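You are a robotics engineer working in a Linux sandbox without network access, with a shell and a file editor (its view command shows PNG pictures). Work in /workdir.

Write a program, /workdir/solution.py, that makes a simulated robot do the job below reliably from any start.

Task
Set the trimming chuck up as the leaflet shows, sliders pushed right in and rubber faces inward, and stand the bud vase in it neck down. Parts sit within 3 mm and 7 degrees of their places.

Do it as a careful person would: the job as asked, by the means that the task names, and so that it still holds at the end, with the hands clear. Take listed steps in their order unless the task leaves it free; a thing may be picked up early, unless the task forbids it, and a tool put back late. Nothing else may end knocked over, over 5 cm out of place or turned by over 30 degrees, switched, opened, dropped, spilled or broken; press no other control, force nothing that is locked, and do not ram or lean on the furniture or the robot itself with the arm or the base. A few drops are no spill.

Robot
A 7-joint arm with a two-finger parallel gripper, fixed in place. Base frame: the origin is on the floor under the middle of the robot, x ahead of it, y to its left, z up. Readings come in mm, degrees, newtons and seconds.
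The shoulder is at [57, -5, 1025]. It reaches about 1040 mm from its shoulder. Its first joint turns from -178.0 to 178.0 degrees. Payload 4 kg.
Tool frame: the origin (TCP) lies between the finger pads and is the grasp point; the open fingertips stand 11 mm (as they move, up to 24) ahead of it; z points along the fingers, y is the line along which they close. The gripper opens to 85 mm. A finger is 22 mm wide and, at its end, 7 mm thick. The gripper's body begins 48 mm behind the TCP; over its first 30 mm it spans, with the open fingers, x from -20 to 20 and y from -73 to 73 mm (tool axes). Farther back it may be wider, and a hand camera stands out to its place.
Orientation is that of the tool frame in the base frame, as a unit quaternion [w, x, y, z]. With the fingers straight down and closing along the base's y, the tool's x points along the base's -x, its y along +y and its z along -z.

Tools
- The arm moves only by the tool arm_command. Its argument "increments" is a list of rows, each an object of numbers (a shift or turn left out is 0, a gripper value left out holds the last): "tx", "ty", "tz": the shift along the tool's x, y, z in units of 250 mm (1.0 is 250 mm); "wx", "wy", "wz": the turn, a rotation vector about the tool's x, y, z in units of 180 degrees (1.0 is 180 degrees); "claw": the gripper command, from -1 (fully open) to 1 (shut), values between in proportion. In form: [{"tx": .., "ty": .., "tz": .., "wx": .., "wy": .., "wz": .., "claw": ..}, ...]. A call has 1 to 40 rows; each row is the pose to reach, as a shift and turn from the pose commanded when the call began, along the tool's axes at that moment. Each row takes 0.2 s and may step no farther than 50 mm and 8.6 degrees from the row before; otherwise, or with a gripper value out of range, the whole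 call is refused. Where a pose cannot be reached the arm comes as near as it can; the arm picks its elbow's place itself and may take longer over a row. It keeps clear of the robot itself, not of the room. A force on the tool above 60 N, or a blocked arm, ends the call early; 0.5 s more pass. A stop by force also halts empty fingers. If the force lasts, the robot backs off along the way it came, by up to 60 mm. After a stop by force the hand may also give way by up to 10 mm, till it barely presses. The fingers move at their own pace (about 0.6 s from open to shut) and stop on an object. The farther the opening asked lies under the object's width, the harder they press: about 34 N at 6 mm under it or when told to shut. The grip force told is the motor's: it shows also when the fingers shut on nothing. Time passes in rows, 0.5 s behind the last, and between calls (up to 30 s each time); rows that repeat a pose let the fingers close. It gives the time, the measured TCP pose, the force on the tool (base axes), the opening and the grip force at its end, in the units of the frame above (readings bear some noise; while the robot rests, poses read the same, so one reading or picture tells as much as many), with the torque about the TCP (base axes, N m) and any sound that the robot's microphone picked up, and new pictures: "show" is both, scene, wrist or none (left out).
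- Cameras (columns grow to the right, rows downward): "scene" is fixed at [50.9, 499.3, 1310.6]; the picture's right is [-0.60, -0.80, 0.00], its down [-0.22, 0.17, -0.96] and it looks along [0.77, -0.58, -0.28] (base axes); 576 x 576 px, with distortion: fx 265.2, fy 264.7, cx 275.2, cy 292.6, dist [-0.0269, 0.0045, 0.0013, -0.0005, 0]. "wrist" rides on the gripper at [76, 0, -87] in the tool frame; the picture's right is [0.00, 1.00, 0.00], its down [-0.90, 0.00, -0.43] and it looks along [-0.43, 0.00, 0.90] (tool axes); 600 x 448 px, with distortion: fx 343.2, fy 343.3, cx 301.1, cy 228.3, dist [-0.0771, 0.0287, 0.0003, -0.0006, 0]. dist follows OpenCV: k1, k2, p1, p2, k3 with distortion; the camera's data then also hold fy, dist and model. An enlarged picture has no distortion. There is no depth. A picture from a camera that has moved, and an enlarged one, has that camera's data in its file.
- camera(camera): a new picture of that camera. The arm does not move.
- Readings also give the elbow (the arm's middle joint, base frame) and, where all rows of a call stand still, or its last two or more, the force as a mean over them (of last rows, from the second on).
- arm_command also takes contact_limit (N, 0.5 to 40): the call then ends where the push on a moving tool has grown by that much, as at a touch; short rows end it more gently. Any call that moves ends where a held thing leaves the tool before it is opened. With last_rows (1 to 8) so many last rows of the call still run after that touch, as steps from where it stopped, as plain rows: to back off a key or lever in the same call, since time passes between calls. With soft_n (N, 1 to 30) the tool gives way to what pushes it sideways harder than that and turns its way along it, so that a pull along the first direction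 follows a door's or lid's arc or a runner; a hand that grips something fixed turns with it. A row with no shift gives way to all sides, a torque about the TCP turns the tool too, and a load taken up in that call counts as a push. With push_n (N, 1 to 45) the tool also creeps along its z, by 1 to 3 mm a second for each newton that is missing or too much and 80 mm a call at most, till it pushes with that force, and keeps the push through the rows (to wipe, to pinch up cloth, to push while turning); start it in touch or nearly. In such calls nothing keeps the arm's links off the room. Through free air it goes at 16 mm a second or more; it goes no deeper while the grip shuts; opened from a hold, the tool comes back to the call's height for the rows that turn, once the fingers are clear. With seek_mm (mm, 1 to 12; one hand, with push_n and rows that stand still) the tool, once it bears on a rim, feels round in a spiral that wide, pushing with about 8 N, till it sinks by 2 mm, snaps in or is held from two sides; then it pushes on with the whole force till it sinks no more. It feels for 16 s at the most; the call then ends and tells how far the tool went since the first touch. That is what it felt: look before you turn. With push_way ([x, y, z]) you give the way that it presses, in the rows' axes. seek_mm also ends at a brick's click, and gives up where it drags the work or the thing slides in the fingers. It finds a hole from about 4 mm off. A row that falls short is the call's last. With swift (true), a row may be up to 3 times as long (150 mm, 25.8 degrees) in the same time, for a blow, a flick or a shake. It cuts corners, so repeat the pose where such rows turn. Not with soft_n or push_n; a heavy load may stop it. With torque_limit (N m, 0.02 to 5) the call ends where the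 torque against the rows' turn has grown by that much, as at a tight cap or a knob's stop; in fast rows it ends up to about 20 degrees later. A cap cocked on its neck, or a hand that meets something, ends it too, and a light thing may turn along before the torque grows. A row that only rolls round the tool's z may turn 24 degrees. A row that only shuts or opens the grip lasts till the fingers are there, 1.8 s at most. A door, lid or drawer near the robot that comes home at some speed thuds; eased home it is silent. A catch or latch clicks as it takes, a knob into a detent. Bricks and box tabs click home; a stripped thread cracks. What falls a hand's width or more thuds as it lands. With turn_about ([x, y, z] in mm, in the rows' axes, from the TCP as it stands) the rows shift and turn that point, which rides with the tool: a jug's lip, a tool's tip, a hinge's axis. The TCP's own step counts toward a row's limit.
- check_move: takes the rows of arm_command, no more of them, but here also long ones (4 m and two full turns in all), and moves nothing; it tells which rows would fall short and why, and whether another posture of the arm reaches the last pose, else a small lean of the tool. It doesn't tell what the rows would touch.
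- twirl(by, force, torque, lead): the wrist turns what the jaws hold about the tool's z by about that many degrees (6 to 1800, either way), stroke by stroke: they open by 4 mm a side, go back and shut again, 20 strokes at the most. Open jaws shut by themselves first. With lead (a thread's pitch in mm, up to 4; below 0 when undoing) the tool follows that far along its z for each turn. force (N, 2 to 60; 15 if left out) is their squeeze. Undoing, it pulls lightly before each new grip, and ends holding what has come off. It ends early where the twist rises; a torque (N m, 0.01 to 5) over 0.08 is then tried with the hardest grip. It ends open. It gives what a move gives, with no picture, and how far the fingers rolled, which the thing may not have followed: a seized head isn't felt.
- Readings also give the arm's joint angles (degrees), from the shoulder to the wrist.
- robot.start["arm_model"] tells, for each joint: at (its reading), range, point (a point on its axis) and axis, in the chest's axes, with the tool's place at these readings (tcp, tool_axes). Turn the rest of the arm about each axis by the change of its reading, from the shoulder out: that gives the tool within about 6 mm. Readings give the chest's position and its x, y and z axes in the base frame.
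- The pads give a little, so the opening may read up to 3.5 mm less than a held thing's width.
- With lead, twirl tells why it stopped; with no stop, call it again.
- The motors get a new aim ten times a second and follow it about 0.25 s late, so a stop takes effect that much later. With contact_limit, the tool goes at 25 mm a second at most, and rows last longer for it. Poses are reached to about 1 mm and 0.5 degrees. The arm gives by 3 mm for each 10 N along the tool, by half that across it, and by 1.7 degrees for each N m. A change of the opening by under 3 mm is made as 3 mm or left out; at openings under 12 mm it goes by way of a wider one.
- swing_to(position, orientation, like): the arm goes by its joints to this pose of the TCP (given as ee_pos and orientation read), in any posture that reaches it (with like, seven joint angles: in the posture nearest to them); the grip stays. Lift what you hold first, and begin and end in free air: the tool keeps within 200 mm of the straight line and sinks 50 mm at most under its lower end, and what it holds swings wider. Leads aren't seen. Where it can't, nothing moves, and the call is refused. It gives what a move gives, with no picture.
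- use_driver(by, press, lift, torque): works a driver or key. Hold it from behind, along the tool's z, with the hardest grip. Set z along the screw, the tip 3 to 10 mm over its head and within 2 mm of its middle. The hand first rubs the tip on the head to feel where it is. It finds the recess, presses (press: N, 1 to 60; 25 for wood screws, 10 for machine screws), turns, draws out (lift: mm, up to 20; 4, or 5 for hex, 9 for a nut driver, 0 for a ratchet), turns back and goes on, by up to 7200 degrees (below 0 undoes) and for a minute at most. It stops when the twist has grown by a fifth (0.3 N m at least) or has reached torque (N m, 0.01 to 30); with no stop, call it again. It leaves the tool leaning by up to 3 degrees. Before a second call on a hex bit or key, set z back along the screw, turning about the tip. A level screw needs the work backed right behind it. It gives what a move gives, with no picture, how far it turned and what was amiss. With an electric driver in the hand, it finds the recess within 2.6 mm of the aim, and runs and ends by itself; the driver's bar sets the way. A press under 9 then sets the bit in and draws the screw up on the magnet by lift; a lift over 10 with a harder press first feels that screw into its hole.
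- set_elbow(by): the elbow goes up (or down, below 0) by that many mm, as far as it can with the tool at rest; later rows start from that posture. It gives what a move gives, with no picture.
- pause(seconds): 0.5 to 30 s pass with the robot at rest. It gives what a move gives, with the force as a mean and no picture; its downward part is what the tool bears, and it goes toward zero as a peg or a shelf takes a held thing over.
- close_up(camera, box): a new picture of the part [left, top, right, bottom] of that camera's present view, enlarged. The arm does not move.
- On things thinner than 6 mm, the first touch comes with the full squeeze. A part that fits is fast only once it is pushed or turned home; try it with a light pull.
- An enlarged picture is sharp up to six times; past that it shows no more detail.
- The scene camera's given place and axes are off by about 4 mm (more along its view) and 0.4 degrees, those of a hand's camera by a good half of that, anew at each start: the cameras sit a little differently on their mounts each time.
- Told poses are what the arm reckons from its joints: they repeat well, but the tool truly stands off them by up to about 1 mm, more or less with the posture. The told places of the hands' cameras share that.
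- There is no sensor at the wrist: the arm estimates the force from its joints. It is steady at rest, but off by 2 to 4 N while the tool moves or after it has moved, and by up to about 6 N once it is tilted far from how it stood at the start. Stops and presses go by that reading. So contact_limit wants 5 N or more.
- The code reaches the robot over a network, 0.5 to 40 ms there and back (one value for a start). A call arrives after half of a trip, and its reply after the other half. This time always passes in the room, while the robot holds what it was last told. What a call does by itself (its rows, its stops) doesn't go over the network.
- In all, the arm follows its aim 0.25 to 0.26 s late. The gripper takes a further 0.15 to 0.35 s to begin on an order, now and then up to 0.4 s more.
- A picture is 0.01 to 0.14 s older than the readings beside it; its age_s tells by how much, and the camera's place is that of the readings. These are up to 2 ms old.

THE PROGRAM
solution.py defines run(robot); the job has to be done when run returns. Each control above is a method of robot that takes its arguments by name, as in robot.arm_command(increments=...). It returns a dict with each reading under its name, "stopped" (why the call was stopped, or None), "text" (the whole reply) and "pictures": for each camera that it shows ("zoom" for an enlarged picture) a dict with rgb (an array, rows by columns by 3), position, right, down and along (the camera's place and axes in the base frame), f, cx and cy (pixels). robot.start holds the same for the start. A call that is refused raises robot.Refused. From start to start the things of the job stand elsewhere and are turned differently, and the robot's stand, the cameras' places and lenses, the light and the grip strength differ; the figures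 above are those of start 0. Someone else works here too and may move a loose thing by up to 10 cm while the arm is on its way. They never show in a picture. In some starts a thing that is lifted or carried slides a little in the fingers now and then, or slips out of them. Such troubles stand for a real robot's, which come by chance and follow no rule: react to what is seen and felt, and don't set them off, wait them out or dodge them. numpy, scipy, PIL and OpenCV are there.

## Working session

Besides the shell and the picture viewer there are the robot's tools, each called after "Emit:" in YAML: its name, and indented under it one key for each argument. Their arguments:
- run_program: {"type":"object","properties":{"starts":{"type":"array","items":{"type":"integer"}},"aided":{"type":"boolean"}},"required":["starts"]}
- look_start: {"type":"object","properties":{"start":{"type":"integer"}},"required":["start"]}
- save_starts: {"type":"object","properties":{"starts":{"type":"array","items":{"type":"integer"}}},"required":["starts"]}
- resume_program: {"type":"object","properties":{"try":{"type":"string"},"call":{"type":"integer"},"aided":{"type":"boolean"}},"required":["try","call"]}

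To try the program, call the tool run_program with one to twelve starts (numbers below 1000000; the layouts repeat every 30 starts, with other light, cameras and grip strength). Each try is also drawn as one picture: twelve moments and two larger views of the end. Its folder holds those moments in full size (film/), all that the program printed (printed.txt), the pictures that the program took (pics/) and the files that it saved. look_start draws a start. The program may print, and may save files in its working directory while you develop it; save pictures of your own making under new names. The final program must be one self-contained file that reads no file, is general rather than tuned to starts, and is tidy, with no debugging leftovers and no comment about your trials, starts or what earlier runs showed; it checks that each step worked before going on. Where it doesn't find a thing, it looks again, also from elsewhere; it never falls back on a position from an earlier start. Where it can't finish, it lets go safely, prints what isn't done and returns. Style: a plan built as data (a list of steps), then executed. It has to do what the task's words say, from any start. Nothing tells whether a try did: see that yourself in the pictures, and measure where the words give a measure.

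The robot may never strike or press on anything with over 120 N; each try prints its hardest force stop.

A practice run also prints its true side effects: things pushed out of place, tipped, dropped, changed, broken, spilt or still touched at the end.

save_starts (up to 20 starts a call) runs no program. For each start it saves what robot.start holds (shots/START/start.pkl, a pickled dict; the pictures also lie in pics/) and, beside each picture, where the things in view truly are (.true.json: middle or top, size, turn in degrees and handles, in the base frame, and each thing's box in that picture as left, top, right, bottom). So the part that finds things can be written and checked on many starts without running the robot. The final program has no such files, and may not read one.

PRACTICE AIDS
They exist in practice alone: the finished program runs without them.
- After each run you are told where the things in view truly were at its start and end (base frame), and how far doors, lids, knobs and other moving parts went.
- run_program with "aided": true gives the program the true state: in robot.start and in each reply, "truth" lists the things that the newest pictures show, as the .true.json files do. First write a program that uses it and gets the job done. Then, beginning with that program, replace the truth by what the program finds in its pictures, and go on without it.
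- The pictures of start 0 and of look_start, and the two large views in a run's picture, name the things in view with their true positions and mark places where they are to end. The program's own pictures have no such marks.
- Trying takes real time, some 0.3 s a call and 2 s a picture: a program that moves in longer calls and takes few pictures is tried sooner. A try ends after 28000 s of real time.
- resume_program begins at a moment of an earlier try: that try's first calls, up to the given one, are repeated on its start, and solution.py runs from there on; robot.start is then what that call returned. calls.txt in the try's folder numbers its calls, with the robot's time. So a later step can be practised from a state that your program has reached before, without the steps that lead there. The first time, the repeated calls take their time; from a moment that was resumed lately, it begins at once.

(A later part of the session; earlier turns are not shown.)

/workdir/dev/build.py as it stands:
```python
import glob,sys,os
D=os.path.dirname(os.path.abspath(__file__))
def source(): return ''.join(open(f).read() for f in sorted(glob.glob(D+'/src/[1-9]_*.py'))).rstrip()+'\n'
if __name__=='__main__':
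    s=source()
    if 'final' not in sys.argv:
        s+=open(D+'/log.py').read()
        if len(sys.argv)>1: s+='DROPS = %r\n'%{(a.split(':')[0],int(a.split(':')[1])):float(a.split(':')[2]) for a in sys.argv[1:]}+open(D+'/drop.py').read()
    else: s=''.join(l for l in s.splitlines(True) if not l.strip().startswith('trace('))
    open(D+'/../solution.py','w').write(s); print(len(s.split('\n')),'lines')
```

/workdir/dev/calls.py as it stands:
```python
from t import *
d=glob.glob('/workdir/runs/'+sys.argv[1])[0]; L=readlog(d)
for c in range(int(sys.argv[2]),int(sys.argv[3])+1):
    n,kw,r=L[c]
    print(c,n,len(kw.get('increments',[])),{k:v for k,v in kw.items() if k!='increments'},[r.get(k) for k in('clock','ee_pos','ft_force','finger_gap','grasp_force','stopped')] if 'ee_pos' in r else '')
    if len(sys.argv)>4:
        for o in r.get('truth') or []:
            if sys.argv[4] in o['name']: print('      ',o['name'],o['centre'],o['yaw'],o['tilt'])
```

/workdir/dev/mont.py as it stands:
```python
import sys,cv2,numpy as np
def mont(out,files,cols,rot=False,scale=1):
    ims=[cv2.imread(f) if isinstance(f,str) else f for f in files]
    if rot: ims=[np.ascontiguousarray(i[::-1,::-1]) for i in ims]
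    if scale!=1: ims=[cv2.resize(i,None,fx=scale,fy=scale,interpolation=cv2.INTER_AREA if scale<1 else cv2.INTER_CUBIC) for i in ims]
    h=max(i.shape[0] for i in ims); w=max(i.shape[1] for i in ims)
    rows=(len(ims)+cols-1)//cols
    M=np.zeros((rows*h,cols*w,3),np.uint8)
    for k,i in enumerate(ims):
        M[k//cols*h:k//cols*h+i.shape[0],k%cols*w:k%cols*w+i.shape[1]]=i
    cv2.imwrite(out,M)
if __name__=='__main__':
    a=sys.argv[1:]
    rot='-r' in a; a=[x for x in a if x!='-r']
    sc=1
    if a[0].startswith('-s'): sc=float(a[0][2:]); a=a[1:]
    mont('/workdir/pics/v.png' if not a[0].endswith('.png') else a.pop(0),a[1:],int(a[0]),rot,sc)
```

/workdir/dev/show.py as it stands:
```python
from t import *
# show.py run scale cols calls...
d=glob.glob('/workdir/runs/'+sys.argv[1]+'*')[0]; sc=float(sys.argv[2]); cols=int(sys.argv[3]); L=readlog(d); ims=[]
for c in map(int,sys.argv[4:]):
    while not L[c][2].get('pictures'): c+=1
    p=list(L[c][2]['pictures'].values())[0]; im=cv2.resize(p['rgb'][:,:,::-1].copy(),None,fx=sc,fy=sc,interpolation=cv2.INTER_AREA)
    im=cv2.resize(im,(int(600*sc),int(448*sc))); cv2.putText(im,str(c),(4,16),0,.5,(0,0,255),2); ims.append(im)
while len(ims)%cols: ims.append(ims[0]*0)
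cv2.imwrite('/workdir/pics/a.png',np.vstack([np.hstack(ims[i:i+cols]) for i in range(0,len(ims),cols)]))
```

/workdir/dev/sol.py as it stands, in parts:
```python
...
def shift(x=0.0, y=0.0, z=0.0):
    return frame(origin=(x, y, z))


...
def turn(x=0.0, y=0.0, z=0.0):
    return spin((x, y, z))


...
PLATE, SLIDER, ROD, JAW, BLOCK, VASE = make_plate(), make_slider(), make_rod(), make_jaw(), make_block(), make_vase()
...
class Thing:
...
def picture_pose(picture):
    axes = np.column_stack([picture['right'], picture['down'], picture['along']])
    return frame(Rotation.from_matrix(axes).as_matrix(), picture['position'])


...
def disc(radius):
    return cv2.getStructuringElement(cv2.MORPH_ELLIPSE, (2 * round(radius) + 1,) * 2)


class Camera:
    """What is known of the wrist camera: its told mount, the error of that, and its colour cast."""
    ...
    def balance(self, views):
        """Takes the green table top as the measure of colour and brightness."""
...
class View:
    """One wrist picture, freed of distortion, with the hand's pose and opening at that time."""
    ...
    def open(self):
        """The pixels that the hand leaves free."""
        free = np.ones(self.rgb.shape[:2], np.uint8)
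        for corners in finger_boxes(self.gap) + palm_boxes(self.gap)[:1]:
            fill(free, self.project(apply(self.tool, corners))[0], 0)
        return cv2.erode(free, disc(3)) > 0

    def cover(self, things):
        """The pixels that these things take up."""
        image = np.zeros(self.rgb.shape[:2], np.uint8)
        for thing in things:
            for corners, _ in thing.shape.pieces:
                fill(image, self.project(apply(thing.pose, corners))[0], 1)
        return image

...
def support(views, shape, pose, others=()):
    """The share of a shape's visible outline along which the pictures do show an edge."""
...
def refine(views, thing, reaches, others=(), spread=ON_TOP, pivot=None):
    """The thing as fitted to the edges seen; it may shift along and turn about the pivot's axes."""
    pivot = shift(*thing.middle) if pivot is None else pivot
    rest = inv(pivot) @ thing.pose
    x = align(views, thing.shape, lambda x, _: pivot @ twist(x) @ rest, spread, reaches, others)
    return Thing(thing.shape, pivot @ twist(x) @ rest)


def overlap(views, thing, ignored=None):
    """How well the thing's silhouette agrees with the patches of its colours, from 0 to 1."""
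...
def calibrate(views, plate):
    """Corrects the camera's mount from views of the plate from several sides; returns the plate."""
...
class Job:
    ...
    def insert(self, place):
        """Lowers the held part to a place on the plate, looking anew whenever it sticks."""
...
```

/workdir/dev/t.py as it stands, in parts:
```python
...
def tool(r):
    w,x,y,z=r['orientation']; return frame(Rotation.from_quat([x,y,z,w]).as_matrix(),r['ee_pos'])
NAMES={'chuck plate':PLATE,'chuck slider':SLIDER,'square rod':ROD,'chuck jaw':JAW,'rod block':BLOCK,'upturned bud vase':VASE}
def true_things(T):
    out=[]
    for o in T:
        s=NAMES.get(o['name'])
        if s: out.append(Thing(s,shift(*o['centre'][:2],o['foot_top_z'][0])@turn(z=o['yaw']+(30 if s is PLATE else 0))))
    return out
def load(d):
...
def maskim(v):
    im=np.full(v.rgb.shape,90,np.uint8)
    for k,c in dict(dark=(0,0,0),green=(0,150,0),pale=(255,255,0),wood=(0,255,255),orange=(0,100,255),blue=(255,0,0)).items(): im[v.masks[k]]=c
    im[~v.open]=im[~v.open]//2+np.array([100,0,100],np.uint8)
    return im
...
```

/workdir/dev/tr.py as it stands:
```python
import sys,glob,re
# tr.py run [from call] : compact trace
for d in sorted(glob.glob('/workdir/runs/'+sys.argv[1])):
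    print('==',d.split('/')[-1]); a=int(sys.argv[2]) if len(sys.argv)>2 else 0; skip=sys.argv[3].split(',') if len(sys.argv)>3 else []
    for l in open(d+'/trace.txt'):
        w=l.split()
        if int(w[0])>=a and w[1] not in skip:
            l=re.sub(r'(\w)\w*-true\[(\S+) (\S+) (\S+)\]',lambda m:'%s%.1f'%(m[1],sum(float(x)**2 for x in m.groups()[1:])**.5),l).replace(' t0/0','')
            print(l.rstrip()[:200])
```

```bash
cd /workdir; python3 dev/tr.py 033_start131 160 plate,inspect,rods | cut -c1-220 | head -120
```

```text
== 033_start131
163 hold 0.96 [-0.1 -0.1 -3.8] 0.02 j0.7
165 lowered True [1.1 0.0 0.0]
168 confirm 0 0.90 [-3.0 -0.8 -0.1] [0.0 -4.7 -0.3] j1.1 t5/6
168 STEP put a jaw on rod 2, rubber face inward
168 choose [651.3 274.7 753.5] cost 0.00 1.10 width 22 lean 0.00 None
171 look 0.95 j1.0
174 gripped 22.00 [-0.3 0.3 -0.2]
175 ref 0.94 [0.3 1.1 0.0] -0.00 j0.9
179 hold 0.89 [0.1 -1.1 0.2] -0.00 j0.4
181 lowered True [0.8 0.3 0.4]
184 confirm 1 0.88 [-0.6 0.1 0.1] [0.1 -4.3 -0.1] j0.9 t4/4
184 STEP put a jaw on rod 3, rubber face inward
184 choose [806.7 305.5 753.5] cost 1.05 4.14 width 22 lean 30.00 [507.5 -42.5 753.5]
187 look 0.88 j1.3
190 gripped 22.30 [0.0 0.4 -0.5]
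192 TROUBLE stopped in row 31: the held thing left the tool; the commanded pose is now the measured one
215 survey 739.54 p1.1 b1.1 j1.1 t6/6 j1.0 t4/4 r1.6 t0/3 r1.4 t1/0 r0.6 s1.3 s1.3 s0.8 j1.7 t0/180 v1.2
215 STEP put a jaw on rod 3, rubber face inward
215 choose [519.4 -35.1 753.5] cost 0.00 1.10 width 22 lean 0.00 None
218 look 0.95 j1.1 t0/180
221 gripped 22.00 [-0.2 0.6 -0.2]
222 ref 0.98 [0.3 0.4 -0.0] -0.01 j1.1 t0/180
226 hold 0.95 [0.0 -0.6 -2.9] 0.01 j1.7 t0/180
228 lowered True [0.8 0.4 15.6]
231 hold 0.94 [-0.0 -0.2 0.8] 0.00 j2.0 t0/180
233 lowered True [0.5 -0.2 15.7]
236 hold 0.99 [0.1 0.7 -0.2] -0.01 j1.0 t0/180
238 lowered True [0.6 -0.1 15.6]
241 hold 0.96 [0.0 -0.5 -0.2] -0.00 j1.3 t0/180
243 lowered True [-0.3 -0.3 15.5]
246 hold 0.97 [0.0 0.0 -0.0] 0.01 j1.9 t0/180
248 lowered True [0.4 0.3 15.8]
251 hold 0.96 [0.0 0.4 -0.1] 0.00 j1.8 t0/180
253 lowered True [0.7 -0.3 15.4]
256 hold 0.96 [0.0 -0.8 -0.2] 0.01 j1.8 t0/180
258 lowered True [1.3 0.3 15.4]
261 hold 0.96 [0.1 0.6 0.2] -0.02 j1.4 t0/180
263 lowered True [0.7 0.4 15.5]
264 TROUBLE the jaw does not go into its place
290 survey 739.59 p1.1 b1.0 j1.2 t6/6 j0.4 t5/4 r1.0 t1/3 r0.8 t0/1 r0.8 t1/0 s0.9 s1.2 s0.7 j2.0 t0/180 v1.4
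290 STEP put a jaw on rod 3, rubber face inward
290 choose [554.2 215.5 753.6] cost 0.11 1.56 width 22 lean 0.00 None
293 look 0.84 j1.6 t0/180
296 gripped 22.00 [0.0 0.5 -0.1]
297 ref 0.65 [-0.1 1.3 0.0] 0.00 j1.8 t0/180
301 hold 0.72 [-0.1 -0.2 -0.4] -0.01 j2.2 t0/180
303 lowered True [1.5 -0.1 15.8]
306 hold 0.71 [-0.1 0.2 0.2] -0.01 j1.9 t0/180
308 lowered True [0.7 0.6 16.2]
311 hold 0.71 [-0.0 0.0 0.4] -0.00 j2.0 t0/180
313 lowered True [1.2 -0.1 16.7]
316 hold 0.66 [-0.1 0.1 -0.4] -0.00 j1.4 t0/180
318 lowered True [0.9 0.5 16.1]
321 hold 0.71 [-0.0 -0.3 0.3] 0.00 j1.2 t0/180
323 lowered True [0.1 0.0 16.5]
326 hold 0.77 [0.0 0.0 0.3] 0.01 j1.7 t0/180
328 lowered True [1.2 -0.4 16.8]
331 hold 0.75 [-0.1 0.2 -0.3] 0.00 j1.8 t0/180
333 lowered True [0.8 -0.3 16.4]
336 hold 0.68 [-0.1 0.0 -0.2] -0.00 j1.3 t0/180
338 lowered True [0.6 -0.4 16.2]
339 TROUBLE the jaw does not go into its place
367 survey 739.28 p1.1 b1.1 j1.0 t6/6 j0.7 t4/5 r1.6 t0/3 r1.2 t1/1 r0.7 t1/0 s1.3 s1.4 s1.0 j1.9 t0/180 v1.2
367 STEP put a jaw on rod 3, rubber face inward
367 choose [516.8 -319.0 753.3] cost 0.85 1.48 width 22 lean 15.00 None
370 look 0.89 j1.8 t0/180
373 gripped 22.00 [-0.3 0.4 0.2]
374 ref 0.99 [-0.1 0.5 -0.0] -0.01 j1.3 t0/180
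378 hold 0.95 [-0.1 -0.7 -1.5] -0.01 j1.8 t0/179
380 lowered True [0.2 -0.3 13.8]
383 hold 0.96 [-0.1 0.3 0.3] -0.02 j2.0 t0/179
385 lowered True [-0.1 0.0 13.7]
388 hold 0.94 [0.0 -0.2 1.1] -0.01 j1.6 t0/179
390 lowered True [0.9 -0.3 14.7]
393 hold 0.94 [0.0 -0.4 -0.6] -0.01 j1.9 t0/179
395 lowered True [0.1 -0.4 13.4]
398 hold 0.90 [-0.1 0.3 0.1] -0.02 j2.4 t0/179
400 lowered True [0.8 0.4 13.0]
403 hold 0.96 [-0.0 0.1 -0.1] -0.02 j2.1 t0/179
405 lowered True [0.7 -0.1 12.1]
408 hold 0.87 [-0.1 0.2 0.0] -0.01 j2.0 t0/179
410 lowered True [0.8 0.0 11.7]
413 hold 0.96 [-0.0 0.0 -0.5] -0.02 j2.3 t0/180
415 lowered True [1.1 0.2 10.9]
416 TROUBLE the jaw does not go into its place
443 survey 743.06 p3.7 b3.6 j2.8 t6/6 j2.1 t5/5 r3.6 t0/3 r3.4 t0/1 r2.9 s3.3 s3.1 s2.9 j3.3 t0/180 v1.1
443 STEP put a jaw on rod 3, rubber face inward
443 choose [555.7 218.0 757.1] cost 0.00 2.10 width 22 lean 0.00 None
446 look 0.92 j3.0 t0/180
449 gripped 22.00 [0.3 0.3 0.1]
450 ref 0.80 [-0.5 -0.2 -0.0] -0.02 j3.0 t0/180
454 hold 0.85 [0.1 0.1 -2.4] -0.02 j0.9 t0/180
456 lowered True [0.7 -0.3 14.7]
459 hold 0.98 [0.0 -0.8 -0.2] -0.02 j0.9 t0/180
461 lowered True [1.9 -0.1 15.8]
464 hold 0.87 [0.1 0.5 0.4] -0.02 j0.4 t0/180
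466 lowered True [1.4 0.1 16.3]
469 hold 0.89 [0.1 0.2 -0.2] -0.02 j0.5 t0/180
471 lowered True [1.0 -0.5 16.7]
474 hold 0.87 [0.1 0.1 -0.0] -0.02 j0.3 t0/180
476 lowered True [0.9 -0.3 16.8]
479 hold 0.91 [0.0 -0.1 -0.4] -0.02 j0.6 t0/180
481 lowered True [0.6 -0.4 16.2]
484 hold 0.87 [0.1 0.1 0.4] -0.02 j0.6 t0/180
486 lowered True [1.2 0.4 16.5]
489 hold 0.93 [0.0 -0.1 0.1] -0.02 j0.3 t0/180
491 lowered True [0.7 0.1 16.8]
492 TROUBLE the jaw does not go into its place
493 TROUBLE the jaw cannot be set down with this grip
494 TROUBLE the jaw cannot be set down with this grip
495 TROUBLE the jaw cannot be set down with this grip
496 TROUBLE the jaw cannot be set down with this grip
497 TROUBLE the jaw cannot be set down with this grip
498 TROUBLE the jaw cannot be set down with this grip
```

View /workdir/runs/033_start131/film.png

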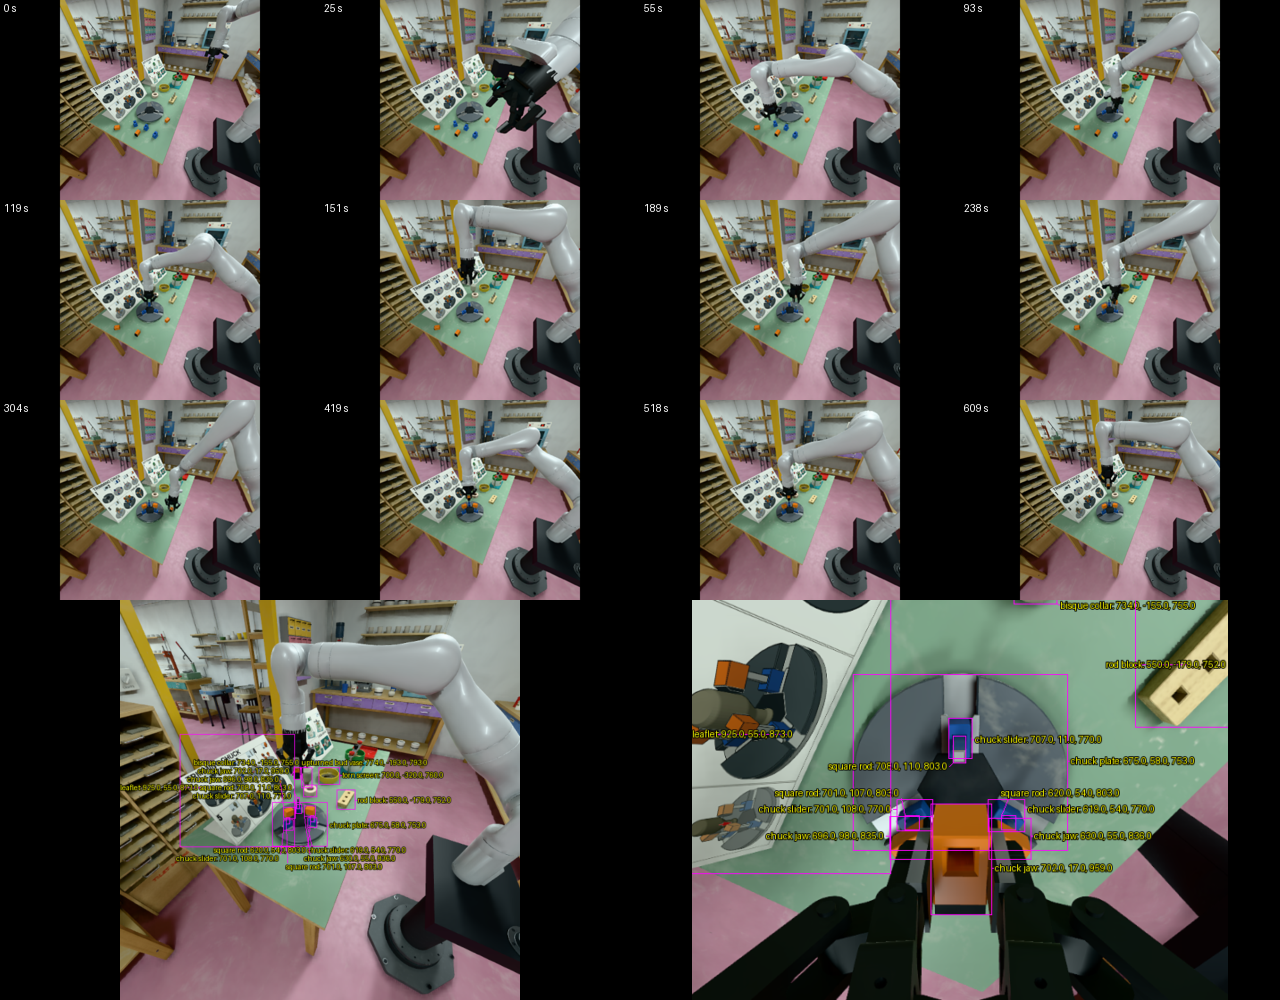

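```bash
cd /workdir; python3 dev/tr.py 033_start129 180 plate,inspect,rods | cut -c1-220 | head -60; python3 dev/tr.py 033_start127 70 plate,inspect | cut -c1-200 | head -64
```

```text
== 033_start129
181 lowered True [0.5 -0.3 1.2]
184 confirm 1 0.97 [-1.8 -0.3 0.1] [-0.7 -4.1 -0.0] j2.4 t4/5
184 STEP put a jaw on rod 3, rubber face inward
184 choose [747.5 286.3 752.9] cost 1.64 3.85 width 22 lean 30.00 [512.5 320.0 752.7]
188 look 0.98 j3.5
191 gripped 22.10 [0.2 0.0 -0.8]
196 choose [512.5 320.0 752.7] cost 0.00 1.10 width 22 lean 0.00 None
199 look 0.97 j2.8
202 gripped 22.40 [0.4 -0.3 -0.3]
203 ref 0.97 [0.3 0.6 0.0] -0.02 j3.0
207 hold 0.95 [-0.1 0.2 -1.4] 0.01 j2.8
209 lowered True [0.7 -0.1 -1.3]
212 confirm 2 0.96 [-2.6 0.2 -0.1] [0.4 -4.7 0.5] j2.1 t5/6
212 STEP stand the vase neck down between the jaws
212 choose [776.5 -66.9 791.8] cost 0.72 0.37 width 56 lean 15.00 None
216 look 0.94 v1.8
219 gripped 0.00 [-0.5 0.3 -0.4]
219 TROUBLE the fingers missed the vase
241 fallen vase [680.0 -260.0 776.3] 0.63 v263.3 t0/180 0.59 v268.5 t90/180 0.65 v273.9 t0/180 0.70 v251.4 t35/180
241 fallen vase [797.5 -27.5 768.3] 0.62 v7.5 t0/180 0.70 v44.4 t90/180 0.84 v2.1 t0/180 0.74 v46.6 t14/180
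241 fallen vase [570.0 105.0 744.3] 0.14 v240.6 t0/180 0.19 v217.2 t90/180 0.21 v230.7 t0/180 0.35 v243.1 t9/180
241 fallen vase [675.0 -252.5 792.3] 0.60 v261.7 t0/180 0.61 v270.2 t90/180 0.65 v273.1 t0/180 0.68 v249.3 t35/180
241 fallen vase [820.0 -267.5 856.3] 0.64 v271.2 t0/180 0.60 v281.8 t90/180 0.66 v276.2 t0/180 0.77 v255.2 t30/180
241 fallen vase [785.0 -25.0 792.3] 0.63 v7.7 t0/180 0.68 v43.9 t90/180 0.83 v2.1 t0/180 0.73 v46.6 t13/180
241 fallen vase [797.5 -355.0 864.3] 0.59 v367.5 t0/180 0.56 v360.2 t90/180 0.57 v367.4 t0/180 0.69 v350.8 t33/180
248 closer 3 0.79 v2.0 t0/180
248 survey 738.35 p2.2 b2.6 j2.2 t5/5 j2.4 t4/5 j2.3 t5/6 r2.3 t0/2 r2.8 t1/1 r2.1 t1/3 s2.4 s2.7 s2.6 v2.0 t0/180
248 STEP stand the vase neck down between the jaws
248 choose [787.6 -21.9 793.2] cost 3.34 10.29 width 56 lean 150.00 [545.0 297.5 766.3]
251 look 0.44 v1.4 t0/180
251 TROUBLE the vase is not where it was seen
279 fallen vase [680.0 -260.0 776.4] 0.63 v263.3 t0/180 0.60 v245.4 t90/180 0.64 v271.7 t0/180 0.67 v255.6 t43/180
279 fallen vase [797.5 -27.5 768.4] 0.63 v7.5 t0/180 0.67 v47.0 t90/180 0.82 v2.2 t0/180 0.73 v46.4 t14/180
279 fallen vase [570.0 102.5 744.4] 0.14 v240.7 t0/180 0.19 v217.9 t90/180 0.21 v230.4 t0/180 0.35 v247.0 t7/180
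279 fallen vase [520.0 -65.0 776.4] 0.24 v266.9 t0/180 0.29 v274.2 t90/180 0.28 v270.1 t0/180 0.29 v269.3 t5/180
279 fallen vase [675.0 -252.5 792.4] 0.61 v259.4 t0/180 0.60 v245.5 t90/180 0.65 v271.6 t0/180 0.67 v249.6 t35/180
279 fallen vase [820.0 -267.5 856.4] 0.63 v272.4 t0/180 0.61 v279.7 t90/180 0.66 v273.1 t0/180 0.76 v254.4 t64/180
279 fallen vase [785.0 -25.0 792.4] 0.62 v7.1 t0/180 0.67 v43.6 t90/180 0.82 v2.1 t0/180 0.68 v8.2 t13/180
279 fallen vase [800.0 -355.0 864.4] 0.56 v367.8 t0/180 0.59 v367.1 t90/180 0.59 v366.5 t0/180 0.67 v347.5 t27/180
285 closer 3 0.78 v2.1 t0/180
285 survey 738.36 p2.2 b2.5 j2.2 t5/5 j2.5 t4/5 j2.3 t5/6 r2.4 t0/2 r2.6 t1/1 r2.1 t1/3 s2.4 s2.0 s2.6 v2.1 t0/180
285 STEP stand the vase neck down between the jaws
285 choose [787.4 -21.8 793.8] cost 4.44 10.29 width 56 lean 150.00 [545.0 297.5 766.4]
288 look 0.48 v1.9 t0/180
288 TROUBLE the vase is not where it was seen
316 fallen vase [680.0 -260.0 776.4] 0.62 v262.7 t0/180 0.62 v245.3 t90/180 0.64 v273.1 t0/180 0.71 v251.2 t35/180
316 fallen vase [795.0 -27.5 776.4] 0.63 v7.4 t0/180 0.69 v44.0 t90/180 0.84 v2.3 t0/180 0.73 v47.8 t15/180
316 fallen vase [570.0 102.5 744.4] 0.15 v240.2 t0/180 0.20 v217.8 t90/180 0.20 v230.5 t0/180 0.33 v258.6 t12/180
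316 fallen vase [675.0 -252.5 792.4] 0.61 v262.0 t0/180 0.62 v245.0 t90/180 0.65 v271.4 t0/180 0.68 v250.7 t34/180
316 fallen vase [820.0 -270.0 856.4] 0.63 v273.7 t0/180 0.62 v280.3 t90/180 0.67 v274.6 t0/180 0.74 v256.4 t30/180
316 fallen vase [785.0 -25.0 792.4] 0.62 v7.5 t0/180 0.70 v44.0 t90/180 0.84 v2.2 t0/180 0.73 v49.0 t16/180
316 fallen vase [797.5 -355.0 864.4] 0.57 v367.3 t0/180 0.55 v371.2 t90/180 0.56 v365.4 t0/180 0.70 v343.9 t33/180
323 closer 3 0.79 v2.0 t0/180
323 survey 738.37 p2.3 b2.5 j2.4 t5/5 j2.6 t4/5 j2.3 t5/6 r2.3 t0/2 r3.0 t1/1 r2.2 t1/3 s2.5 s2.3 s2.8 v2.0 t0/180
323 STEP stand the vase neck down between the jaws
323 choose [787.3 -21.9 793.2] cost 3.25 12.00 width 56 lean 150.00 [542.5 297.5 791.4]
326 look 0.60 v2.6 t0/180
329 gripped 56.00 [-0.2 -0.5 0.0]
334 choose [542.5 297.5 791.4] cost 1.48 7.78 width 56 lean 135.00 [542.5 297.5 766.4]
== 033_start127
 70 gripped 20.00 [-0.1 -0.1 0.0]
 71 ref 0.97 [0.3 -0.4 0.0] 0.03 s1.3
 75 hold 0.97 [0.0 -0.3 -2.8] -0.03 s1.2 t0/1
 77 lowered True [-1.1 -0.2 1.0]
 79 pushed -0.30
 83 confirm 2 0.90 [0.6 0.3 0.0] [-0.0 -0.0 -0.1] s1.6
 83 STEP stand a rod in slider 1
104 choose [463.5 -27.1 779.9] cost 0.00 0.00 width 10 lean 0.00 None
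107 look 0.86 r1.8
110 gripped 9.90 [0.1 -0.1 0.0]
111 ref 0.84 [0.3 -0.8 0.0] 0.00 r1.7 t0/1
115 hold 1.00 [-0.0 0.2 0.3] 0.02 r1.9
117 lowered True [0.5 -0.3 -0.4]
120 confirm 0 0.89 [0.1 0.2 -0.0] [-0.3 0.1 0.2] r1.4
120 STEP stand a rod in slider 2
120 choose [470.2 8.3 779.9] cost 0.00 0.00 width 10 lean 0.00 None
123 look 0.90 r1.6
126 gripped 9.90 [-0.1 0.4 -0.1]
127 ref 0.84 [0.7 -0.6 0.0] -0.00 r1.5
131 hold 1.00 [-0.1 0.0 -0.3] 0.02 r1.8
133 lowered True [0.7 0.0 -0.9]
136 confirm 1 0.94 [0.5 -0.0 -0.0] [0.2 0.5 -0.2] r1.1 t1/0
136 STEP stand a rod in slider 3
136 choose [476.9 43.7 779.9] cost 0.00 0.00 width 10 lean 0.00 None
139 look 0.35 r1.6
139 TROUBLE the rod is not where it was seen
165 rods [10.0 3.4 2.3]
165 survey 739.01 p1.7 b1.8 r0.8 r1.0 s0.9 s1.1 s1.0 r1.7 j2.0 j2.2 j1.6 v1.3
165 STEP stand a rod in slider 3
165 choose [475.6 43.7 780.0] cost 0.00 0.00 width 10 lean 0.00 None
168 look 0.37 r1.7
168 TROUBLE the rod is not where it was seen
191 fallen rod [655.0 217.5 761.0] 0.12 r28.1 0.23 r40.3 t90/0 0.38 r42.3 t72/0
191 fallen rod [602.5 310.0 769.0] 0.10 r40.7 0.32 r43.3 t90/0 0.25 r61.4 t35/0
191 fallen rod [472.5 -12.5 761.0] 0.29 r53.2 0.27 r64.4 t90/0 0.26 r56.0 t5/0
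191 fallen rod [825.0 -35.0 777.0] 0.23 r282.5 0.25 r307.9 t90/0 0.32 r296.5 t36/0
191 fallen rod [752.5 -187.5 865.0] 0.42 r350.7 0.16 r382.7 t90/0 0.11 r370.0 t24/0
191 fallen rod [725.0 -185.0 865.0] 0.35 r351.0 0.62 r374.4 t90/0 0.39 r344.5 t56/0
191 fallen rod [645.0 220.0 793.0] 0.15 r27.3 0.25 r40.6 t90/0 0.21 r40.6 t43/0
191 fallen rod [807.5 -40.0 801.0] 0.14 r281.1 0.15 r285.2 t90/0 0.16 r292.2 t39/0
198 closer 3 0.52 r376.1 t21/0
205 closer 3 0.46 r365.0 t89/0
213 closer 3 0.26 r19.4 t18/0
220 closer 3 0.42 r20.6 t7/0
226 closer 3 0.45 r292.1 t32/0
245 rods [2.6 6.0 10.0]
245 survey 739.00 p1.8 b1.7 r1.0 r1.1 s0.9 s1.2 s1.1 r36.5 r1.7 j1.9 j2.0 j1.5 v1.5
245 STEP stand a rod in slider 3
245 choose [468.7 8.5 780.0] cost 0.00 0.00 width 10 lean 0.00 None
248 look 0.41 r36.5
248 TROUBLE the rod is not where it was seen
272 fallen rod [655.0 217.5 761.0] 0.13 r28.6 0.22 r40.2 t90/0 0.29 r41.2 t82/0
272 fallen rod [602.5 310.0 769.0] 0.13 r38.3 0.27 r43.2 t90/0 0.23 r56.4 t34/0
272 fallen rod [472.5 -15.0 761.0] 0.21 r57.9 0.27 r68.4 t90/0 0.24 r63.8 t17/0
272 fallen rod [597.5 220.0 761.0] 0.01 r70.9 t8/0
272 fallen rod [645.0 220.0 793.0] 0.15 r27.6 0.23 r40.9 t90/0 0.20 r37.5 t39/0
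272 fallen rod [472.5 -2.5 793.0] 0.23 r53.5 0.28 r63.5 t90/0 0.39 r43.1 t27/0
272 fallen rod [595.0 302.5 793.0] 0.17 r38.8 0.31 r39.7 t90/0 0.26 r51.9 t40/0
278 closer 3 0.83 r1.4
278 survey 738.99 p1.8 r0.8 r1.1 s0.9 s1.2 s1.1 j2.1 j2.3 j1.7 v1.4 r1.4
278 STEP stand a rod in slider 3
278 choose [475.7 44.2 781.5] cost 0.25 0.00 width 10 lean 0.00 None
282 look 0.88 r1.1
```

```bash
cd /workdir; python3 dev/tr.py 033_start125 20 plate,inspect,rods,ref,hold,lowered,confirm | cut -c1-220 | head -50; python3 dev/tr.py 033_start121 20 plate,rods,ref | cut -c1-200 | head -48; python3 dev/ev.py 033
```

```text
== 033_start125
 27 survey 739.92 p0.9 b0.6 r0.8 r0.6 r0.5 s0.6 s0.3 s0.5 j0.8 j0.5 j0.7 v2.6
 27 STEP push slider 1 right in
 27 choose [556.0 251.7 757.9] cost 0.00 0.00 width 20 lean 0.00 None
 30 look 0.95 s1.5
 33 gripped 20.00 [-0.4 0.1 0.2]
 35 TROUBLE stopped in row 2: the held thing left the tool; the commanded pose is now the measured one
 60 survey 739.92 p0.9 b0.5 r0.7 r0.5 r0.4 s0.5 s0.5 s5.1 t0/99 j0.8 j0.6 j0.6 v2.1
 60 STEP push slider 1 right in
 60 choose [621.2 164.5 757.9] cost 0.00 0.00 width 20 lean 0.00 None
 63 look 0.93 s0.9
 66 gripped 20.00 [-0.4 -0.1 -0.1]
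 75 pushed 0.31
 79 STEP push slider 2 right in
 79 choose [534.6 178.8 757.9] cost 1.10 0.00 width 20 lean 0.00 None
 82 look 0.82 s1.5
 85 gripped 20.00 [-0.2 -0.2 -0.3]
 94 pushed 0.62
 98 STEP push slider 3 right in
 98 choose [507.7 226.0 757.9] cost 0.00 0.00 width 20 lean 0.00 None
101 look 0.59 s7.8 t0/99
104 gripped 32.00 [0.6 0.1 -0.3]
104 TROUBLE the fingers missed the slider
129 fallen slider [507.5 227.5 753.5] 0.67 s4.8 t0/99 0.69 s3.3 t90/99 0.83 s0.7 t81/99 0.66 s6.1 t0/99 0.83 s0.5 t82/99
129 fallen slider [507.5 222.5 793.5] 0.67 s4.8 t0/99 0.70 s3.3 t90/99 0.83 s0.7 t81/99 0.66 s6.1 t0/99 0.83 s0.5 t82/99
129 fallen slider [487.5 252.5 865.5] 0.61 s4.9 t0/99 0.61 s3.6 t90/99 0.72 s0.8 t81/99 0.68 s6.2 t0/99 0.70 s22.8 t82/99
135 closer 3 0.88 s0.9 t81/99
135 survey 739.53 p0.8 block@[501.8 -195.3 751.5] s0.9 s0.8 r0.7 r0.6 r0.6 j1.1 j0.8 j0.7 v1.7 s0.9 t81/99
135 STEP push slider 3 right in
135 choose [508.5 228.9 752.3] cost 2.35 9.29 width 32 lean 105.00 [607.5 197.5 752.3]
138 look 0.96 s0.9 t81/99
141 gripped 32.00 [-0.0 -0.3 0.0]
146 choose [607.5 197.5 752.3] cost 4.02 3.13 width 32 lean 45.00 [607.5 197.5 757.5]
149 look 0.96 s1.1 t81/99
152 gripped 32.00 [0.1 -0.1 -0.4]
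157 choose [607.5 197.5 757.5] cost 0.00 0.00 width 20 lean 0.00 None
160 look 0.78 s0.7
163 gripped 20.00 [-0.4 0.4 0.3]
172 pushed -1.38
176 STEP stand a rod in slider 1
197 choose [503.6 -231.3 780.5] cost 0.00 0.00 width 10 lean 0.00 None
200 look 0.88 r0.8
203 gripped 9.90 [0.1 -0.5 -0.2]
213 STEP stand a rod in slider 2
213 choose [501.8 -195.3 780.5] cost 0.00 0.00 width 10 lean 0.00 None
216 look 0.94 r0.5
219 gripped 9.90 [0.1 -0.3 0.2]
229 STEP stand a rod in slider 3
229 choose [500.0 -159.4 780.5] cost 0.00 0.00 width 10 lean 0.00 None
232 look 0.96 r0.7
== 033_start121
 27 survey 739.65 p0.7 b0.9 r1.3 r0.9 r0.8 s0.8 s1.1 s0.6 j0.5 j1.4 j0.6 v0.7
 27 STEP push slider 1 right in
 27 choose [488.0 316.7 757.7] cost 0.00 0.00 width 20 lean 0.00 None
 31 look 0.91 s1.4
 34 gripped 20.20 [-0.1 -0.5 0.2]
 39 hold 0.99 [-0.3 -0.3 0.5] 0.01 s0.9
 41 lowered True [0.4 -0.1 0.2]
 43 pushed 1.67
 47 confirm 0 0.89 [-0.0 0.1 0.1] [0.0 -0.1 0.1] s0.7
 47 STEP push slider 2 right in
 47 choose [619.3 256.9 757.7] cost 0.00 0.00 width 20 lean 0.00 None
 50 look 0.96 s0.9
 53 gripped 20.20 [-0.2 -0.5 -0.2]
 58 hold 0.89 [-0.3 0.6 0.2] 0.02 s1.1
 60 lowered True [-0.2 0.1 4.1]
 62 pushed 13.36
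 64 pushed 14.65
 66 pushed 16.52
 68 pushed 16.33
 72 confirm 1 0.80 [16.6 0.0 0.1] [-0.0 -0.1 0.6] s1.2
 80 inspect slider 0 0.85 [0.5 0.1 0.7] [-0.0 -0.3 0.4]
 80 inspect slider 1 0.83 [15.8 0.1 0.9] [0.0 0.2 -1.4]
 80 TROUBLE the slider is not seen in its place
105 inspect rod 0 0.36 [0.8 -0.4 0.0] [0.5 0.6 0.8]
105 inspect slider 0 0.87 [0.5 0.0 0.9] [-0.0 -0.3 0.4]
105 inspect slider 1 0.84 [15.8 0.0 1.1] [0.0 0.3 -1.3]
108 survey 739.26 p0.7 b0.9 s0.5 s0.6 r1.0 r0.9 r0.8 s0.8 j1.6 j0.8 j0.8 v0.8
108 STEP push slider 2 right in
108 shove 1.12 [15.8 0.9 -1.1]
115 confirm 1 0.84 [0.4 0.5 0.2] [-0.0 0.0 -0.8] s0.8
115 STEP push slider 3 right in
115 choose [679.7 236.3 757.3] cost 0.91 0.00 width 20 lean 0.00 None
118 look 0.90 s1.0
121 gripped 20.20 [0.4 -0.8 0.3]
126 hold 0.86 [0.3 0.6 -2.1] -2.01 s1.5 t2/4
128 lowered True [0.0 -0.2 0.2]
130 pushed -0.17
134 confirm 2 0.87 [0.1 0.1 0.1] [-0.0 -0.0 -0.2] s0.7
134 STEP stand a rod in slider 1
155 choose [458.4 -212.5 780.3] cost 0.00 0.00 width 10 lean 0.00 None
159 look 0.90 r1.5
162 gripped 10.10 [0.2 -0.1 0.3]
167 hold 0.94 [-0.0 -0.3 0.6] 0.02 r1.6
169 lowered True [-0.1 0.0 -0.6]
172 confirm 0 0.94 [0.5 0.3 -0.0] [-0.2 0.5 0.6] r0.4 t1/0
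172 STEP stand a rod in slider 2
172 choose [475.5 -180.8 780.3] cost 0.00 0.00 width 10 lean 0.00 None
033_start120 230 s0.5/0 s0.5/0 s0.2/0 r0.5/1 r0.5/1 r0.2/0 j1.6/4 j0.6/4 j1.0/4 v0.0/0 | troubles 0
033_start121 283 s1.1/0 s1.2/0 s1.0/0 r1.1/1 r1.3/0 r1.3/1 j2.4/4 j1.3/4 j2.5/5 v1.4/0 | troubles 1
033_start122 231 s1.2/0 s1.1/0 s1.0/0 r1.0/2 r1.1/2 r1.4/1 j2.2/5 j2.0/6 j2.1/4 v0.0/0 | troubles 0
033_start123 235 s1.1/0 s1.1/0 s1.0/0 r1.1/0 r0.5/3 r1.0/0 j1.2/4 j3.0/6 j1.0/4 v2.2/0 | troubles 0
033_start124 227 s0.8/0 s0.6/0 s1.1/0 r0.7/1 r1.5/1 r1.1/0 j1.2/4 j1.8/4 j0.7/4 v1.0/0 | troubles 0
033_start125 348 s1.9/0 s1.5/0 s1.0/0 r0.6/2 r1.5/0 r1.3/2 j2.1/6 j2.3/4 j2.5/5 v1.4/0 | troubles 3
033_start126 249 s0.5/0 s0.5/0 s1.0/0 r0.5/1 r1.1/1 r0.2/0 j1.6/5 j1.2/4 j1.0/4 v1.0/0 | troubles 0
033_start127 369 s0.6/0 s0.6/0 s1.5/0 r0.6/0 r1.4/0 r1.1/1 j0.6/4 j1.6/4 j1.0/5 v0.0/0 | troubles 3
033_start128 252 s0.5/0 s0.5/0 s0.2/0 r0.5/1 r0.5/1 r0.2/0 j1.6/5 j0.6/4 j0.2/4 v1.0/0 | troubles 0
033_start129 408 s1.1/0 s0.5/0 s0.2/0 r1.1/0 r0.5/2 r1.4/1 j1.1/3 j1.6/5 j2.2/5 v2.2/0 | troubles 4
033_start130 245 s1.2/0 s0.6/0 s0.2/0 r1.2/1 r0.6/0 r1.1/1 j0.4/4 j0.8/4 j1.1/4 v0.0/0 | troubles 0
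033_start131 500 s0.9/0 s1.5/0 s0.3/0 r1.8/0 r2.0/3 r0.9/2 j32.8/180 j3.4/6 j2.9/5 v271.2/0 | troubles 11
```

```bash
cd /workdir; python3 dev/calls.py 033_start129 212 222 vase | cut -c1-220; python3 dev/show.py 033_start129 0.6 3 216 251 326; cp pics/a.png pics/b.png; python3 dev/show.py 033_start127 0.6 3 123 139 168; python3 -c "
import cv2,numpy as np
cv2.imwrite('/workdir/pics/a.png',np.vstack([cv2.imread('/workdir/pics/b.png'),cv2.imread('/workdir/pics/a.png')]))"
```

```text
212 close_up 0 {'camera': 'wrist', 'box': [56, 77, 542, 440]} 
       upturned bud vase [776.0, -65.0, 793.0] 177.0 0
213 arm_command 1 {} [278.6, [696.4, 59.5, 906.5], [2.0, -0.3, -0.1], 71.0, 0.0, None]
       upturned bud vase [776.0, -65.0, 793.0] 177.0 0
214 set_elbow 0 {'by': 200} [280.2, [696.6, 59.2, 906.7], [1.9, 0.3, -0.4], 71.0, 0.0, None]
       upturned bud vase [776.0, -65.0, 793.0] 177.0 0
215 arm_command 6 {} [282.1, [773.1, -64.0, 902.9], [1.2, 0.9, -1.9], 71.0, 0.0, None]
       upturned bud vase [776.0, -65.0, 793.0] 177.0 0
216 close_up 0 {'camera': 'wrist', 'box': [140, 127, 464, 369]} 
       upturned bud vase [776.0, -65.0, 793.0] 177.0 0
217 arm_command 3 {} [283.2, [773.1, -62.5, 893.4], [2.1, 0.9, -1.9], 71.0, 0.1, None]
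       upturned bud vase [788.0, -20.0, 794.0] 153.0 180
218 arm_command 2 {'contact_limit': 7} [285.5, [772.5, -62.2, 847.7], [1.5, -0.3, -1.2], 71.0, 0.0, None]
       upturned bud vase [788.0, -20.0, 793.0] 153.0 180
219 arm_command 1 {} [287.6, [772.4, -62.2, 847.9], [1.5, -0.4, -1.4], 0.0, 35.6, None]
       upturned bud vase [788.0, -20.0, 793.0] 153.0 180
220 arm_command 2 {} [288.5, [772.3, -62.7, 902.9], [1.2, 0.9, -2.5], 0.0, 36.0, None]
       upturned bud vase [788.0, -20.0, 793.0] 153.0 180
221 arm_command 1 {} [290.1, [772.7, -62.7, 903.3], [1.1, 0.6, -1.8], 84.8, 0.4, None]
       upturned bud vase [788.0, -20.0, 793.0] 153.0 180
222 arm_command 12 {} [293.0, [456.3, -113.4, 1120.6], [0.8, 0.3, -0.4], 84.8, 0.0, None]
       upturned bud vase [788.0, -20.0, 793.0] 153.0 180
```

View /workdir/pics/a.png

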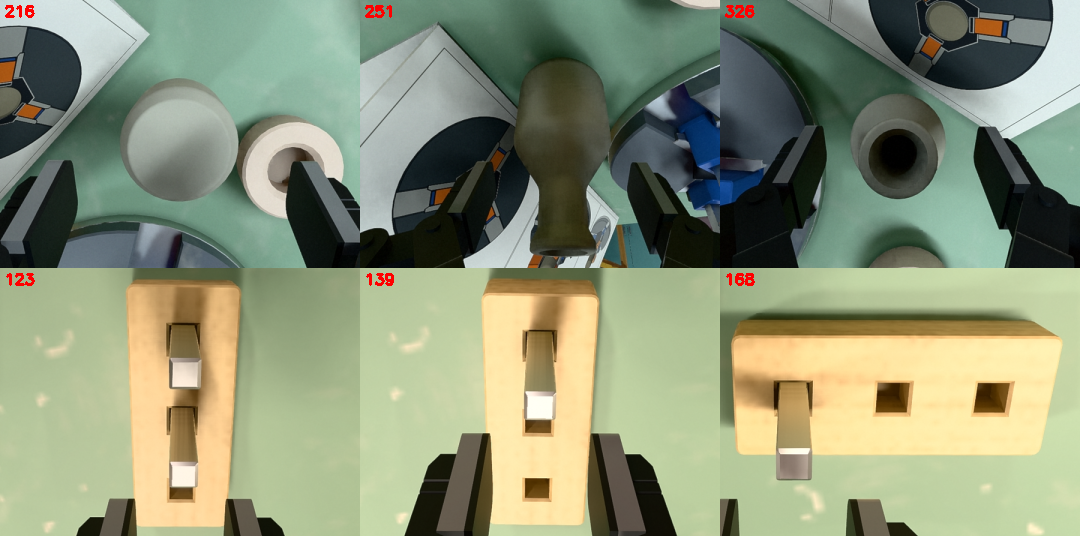

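```bash
cd /workdir; cat >> dev/t.py <<'EOF'
def entries(d):
    with open(d+'/log.pkl','rb') as f:
        while True:
            try: yield pickle.load(f)
            except (EOFError,pickle.UnpicklingError): return
def some_views(run,calls,calib=True):
    """The views of some calls, with a camera balanced (and calibrated on the true plate) from the first ten."""
    V=[]; out={}
    for i,(n,kw,r) in enumerate(entries('/workdir/runs/'+run)):
        if i==0: cam=Camera(inv(tool(r))@picture_pose(r['pictures']['wrist']))
        if 'ee_pos' in r: last=r
        if n not in('camera','close_up') or (len(V)>=10 and i not in calls): continue
        p=dict(r['pictures']['wrist' if n=='camera' else 'zoom']); p['rgb']=cv2.imdecode(p['rgb'],1)
        v=View(p,tool(last),last['finger_gap'],cam); v.truth=r.get('truth'); v.call=i; v.zoom=n=='close_up'
        if i in calls: out[i]=v
        if len(V)<10:
            V.append(v)
            if len(V)==10:
                cam.balance(V[:6])
                if calib: pl=[t for t in true_things(V[7].truth) if t.shape is PLATE][0]; calibrate(V,calibrate(V,pl))
    return out
EOF
cat > /tmp/q2.py <<'EOF'
import sys; sys.path.insert(0,'/workdir/dev')
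from t import *
ims=[]
for run,calls,shape in (('033_start127',(123,139,168),BLOCK),('033_start129',(216,251,326),VASE)):
    V=some_views(run,calls)
    for c,v in V.items():
        o=[o for o in v.truth if NAMES.get(o['name']) is shape][0]
        th=Thing(shape,shift(*o['centre'])@turn(z=o['yaw'])@turn(x=o['tilt'])@shift(*-shape.middle))
        m=(cv2.erode(v.cover([th]),disc(6))>0)&v.open
        hsv=cv2.cvtColor(v.rgb*v.camera.gain,cv2.COLOR_RGB2HSV)[m]
        print(c,v.camera.gain,np.percentile(v.rgb[m],50,axis=0),np.percentile(hsv,(10,50,90),axis=0).T.ravel(),support([v],shape,refine([v],th,(3,1.5,1)).pose),overlap([v],th))
        ims.append(cv2.resize(maskim(v),None,fx=.5,fy=.5))
cv2.imwrite('/workdir/pics/a.png',np.vstack([np.hstack(ims[:3]),np.hstack(ims[3:])]))
EOF
python3 /tmp/q2.py
```

```text
123 [0.81 0.96 0.95] [239.73 196.79 137.57] [ 47.91  53.56  65.61   0.26   0.33   0.51 104.68 196.59 210.83] 0.90957445 0.8569394525850152
139 [0.81 0.96 0.95] [254.7  227.05 163.52] [ 47.87  70.89  78.23   0.26   0.28   0.51 120.72 217.53 224.44] 0.9239766 0.3284213152933348
168 [0.81 0.96 0.95] [254.66 228.74 158.63] [ 49.52  70.92  80.43   0.27   0.31   0.58 109.78 219.15 228.38] 0.9338362 0.3632463558884086
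216 [1.02 1.01 0.89] [146.93 155.55 146.01] [ 71.25  75.25  77.52   0.17   0.18   0.2  107.45 157.45 191.08] 0.84106064 0.9307420494699646
251 [1.02 1.01 0.89] [61.84 61.77 38.37] [53.12 58.29 66.27  0.29  0.46  0.61 50.58 63.91 85.71] 0.84829813 0.24209409736801396
326 [1.02 1.01 0.89] [70.82 73.55 63.65] [ 54.27  69.85  93.28   0.2    0.24   0.76   1.13  74.75 107.29] 0.6066842 0.5484405670665212
```

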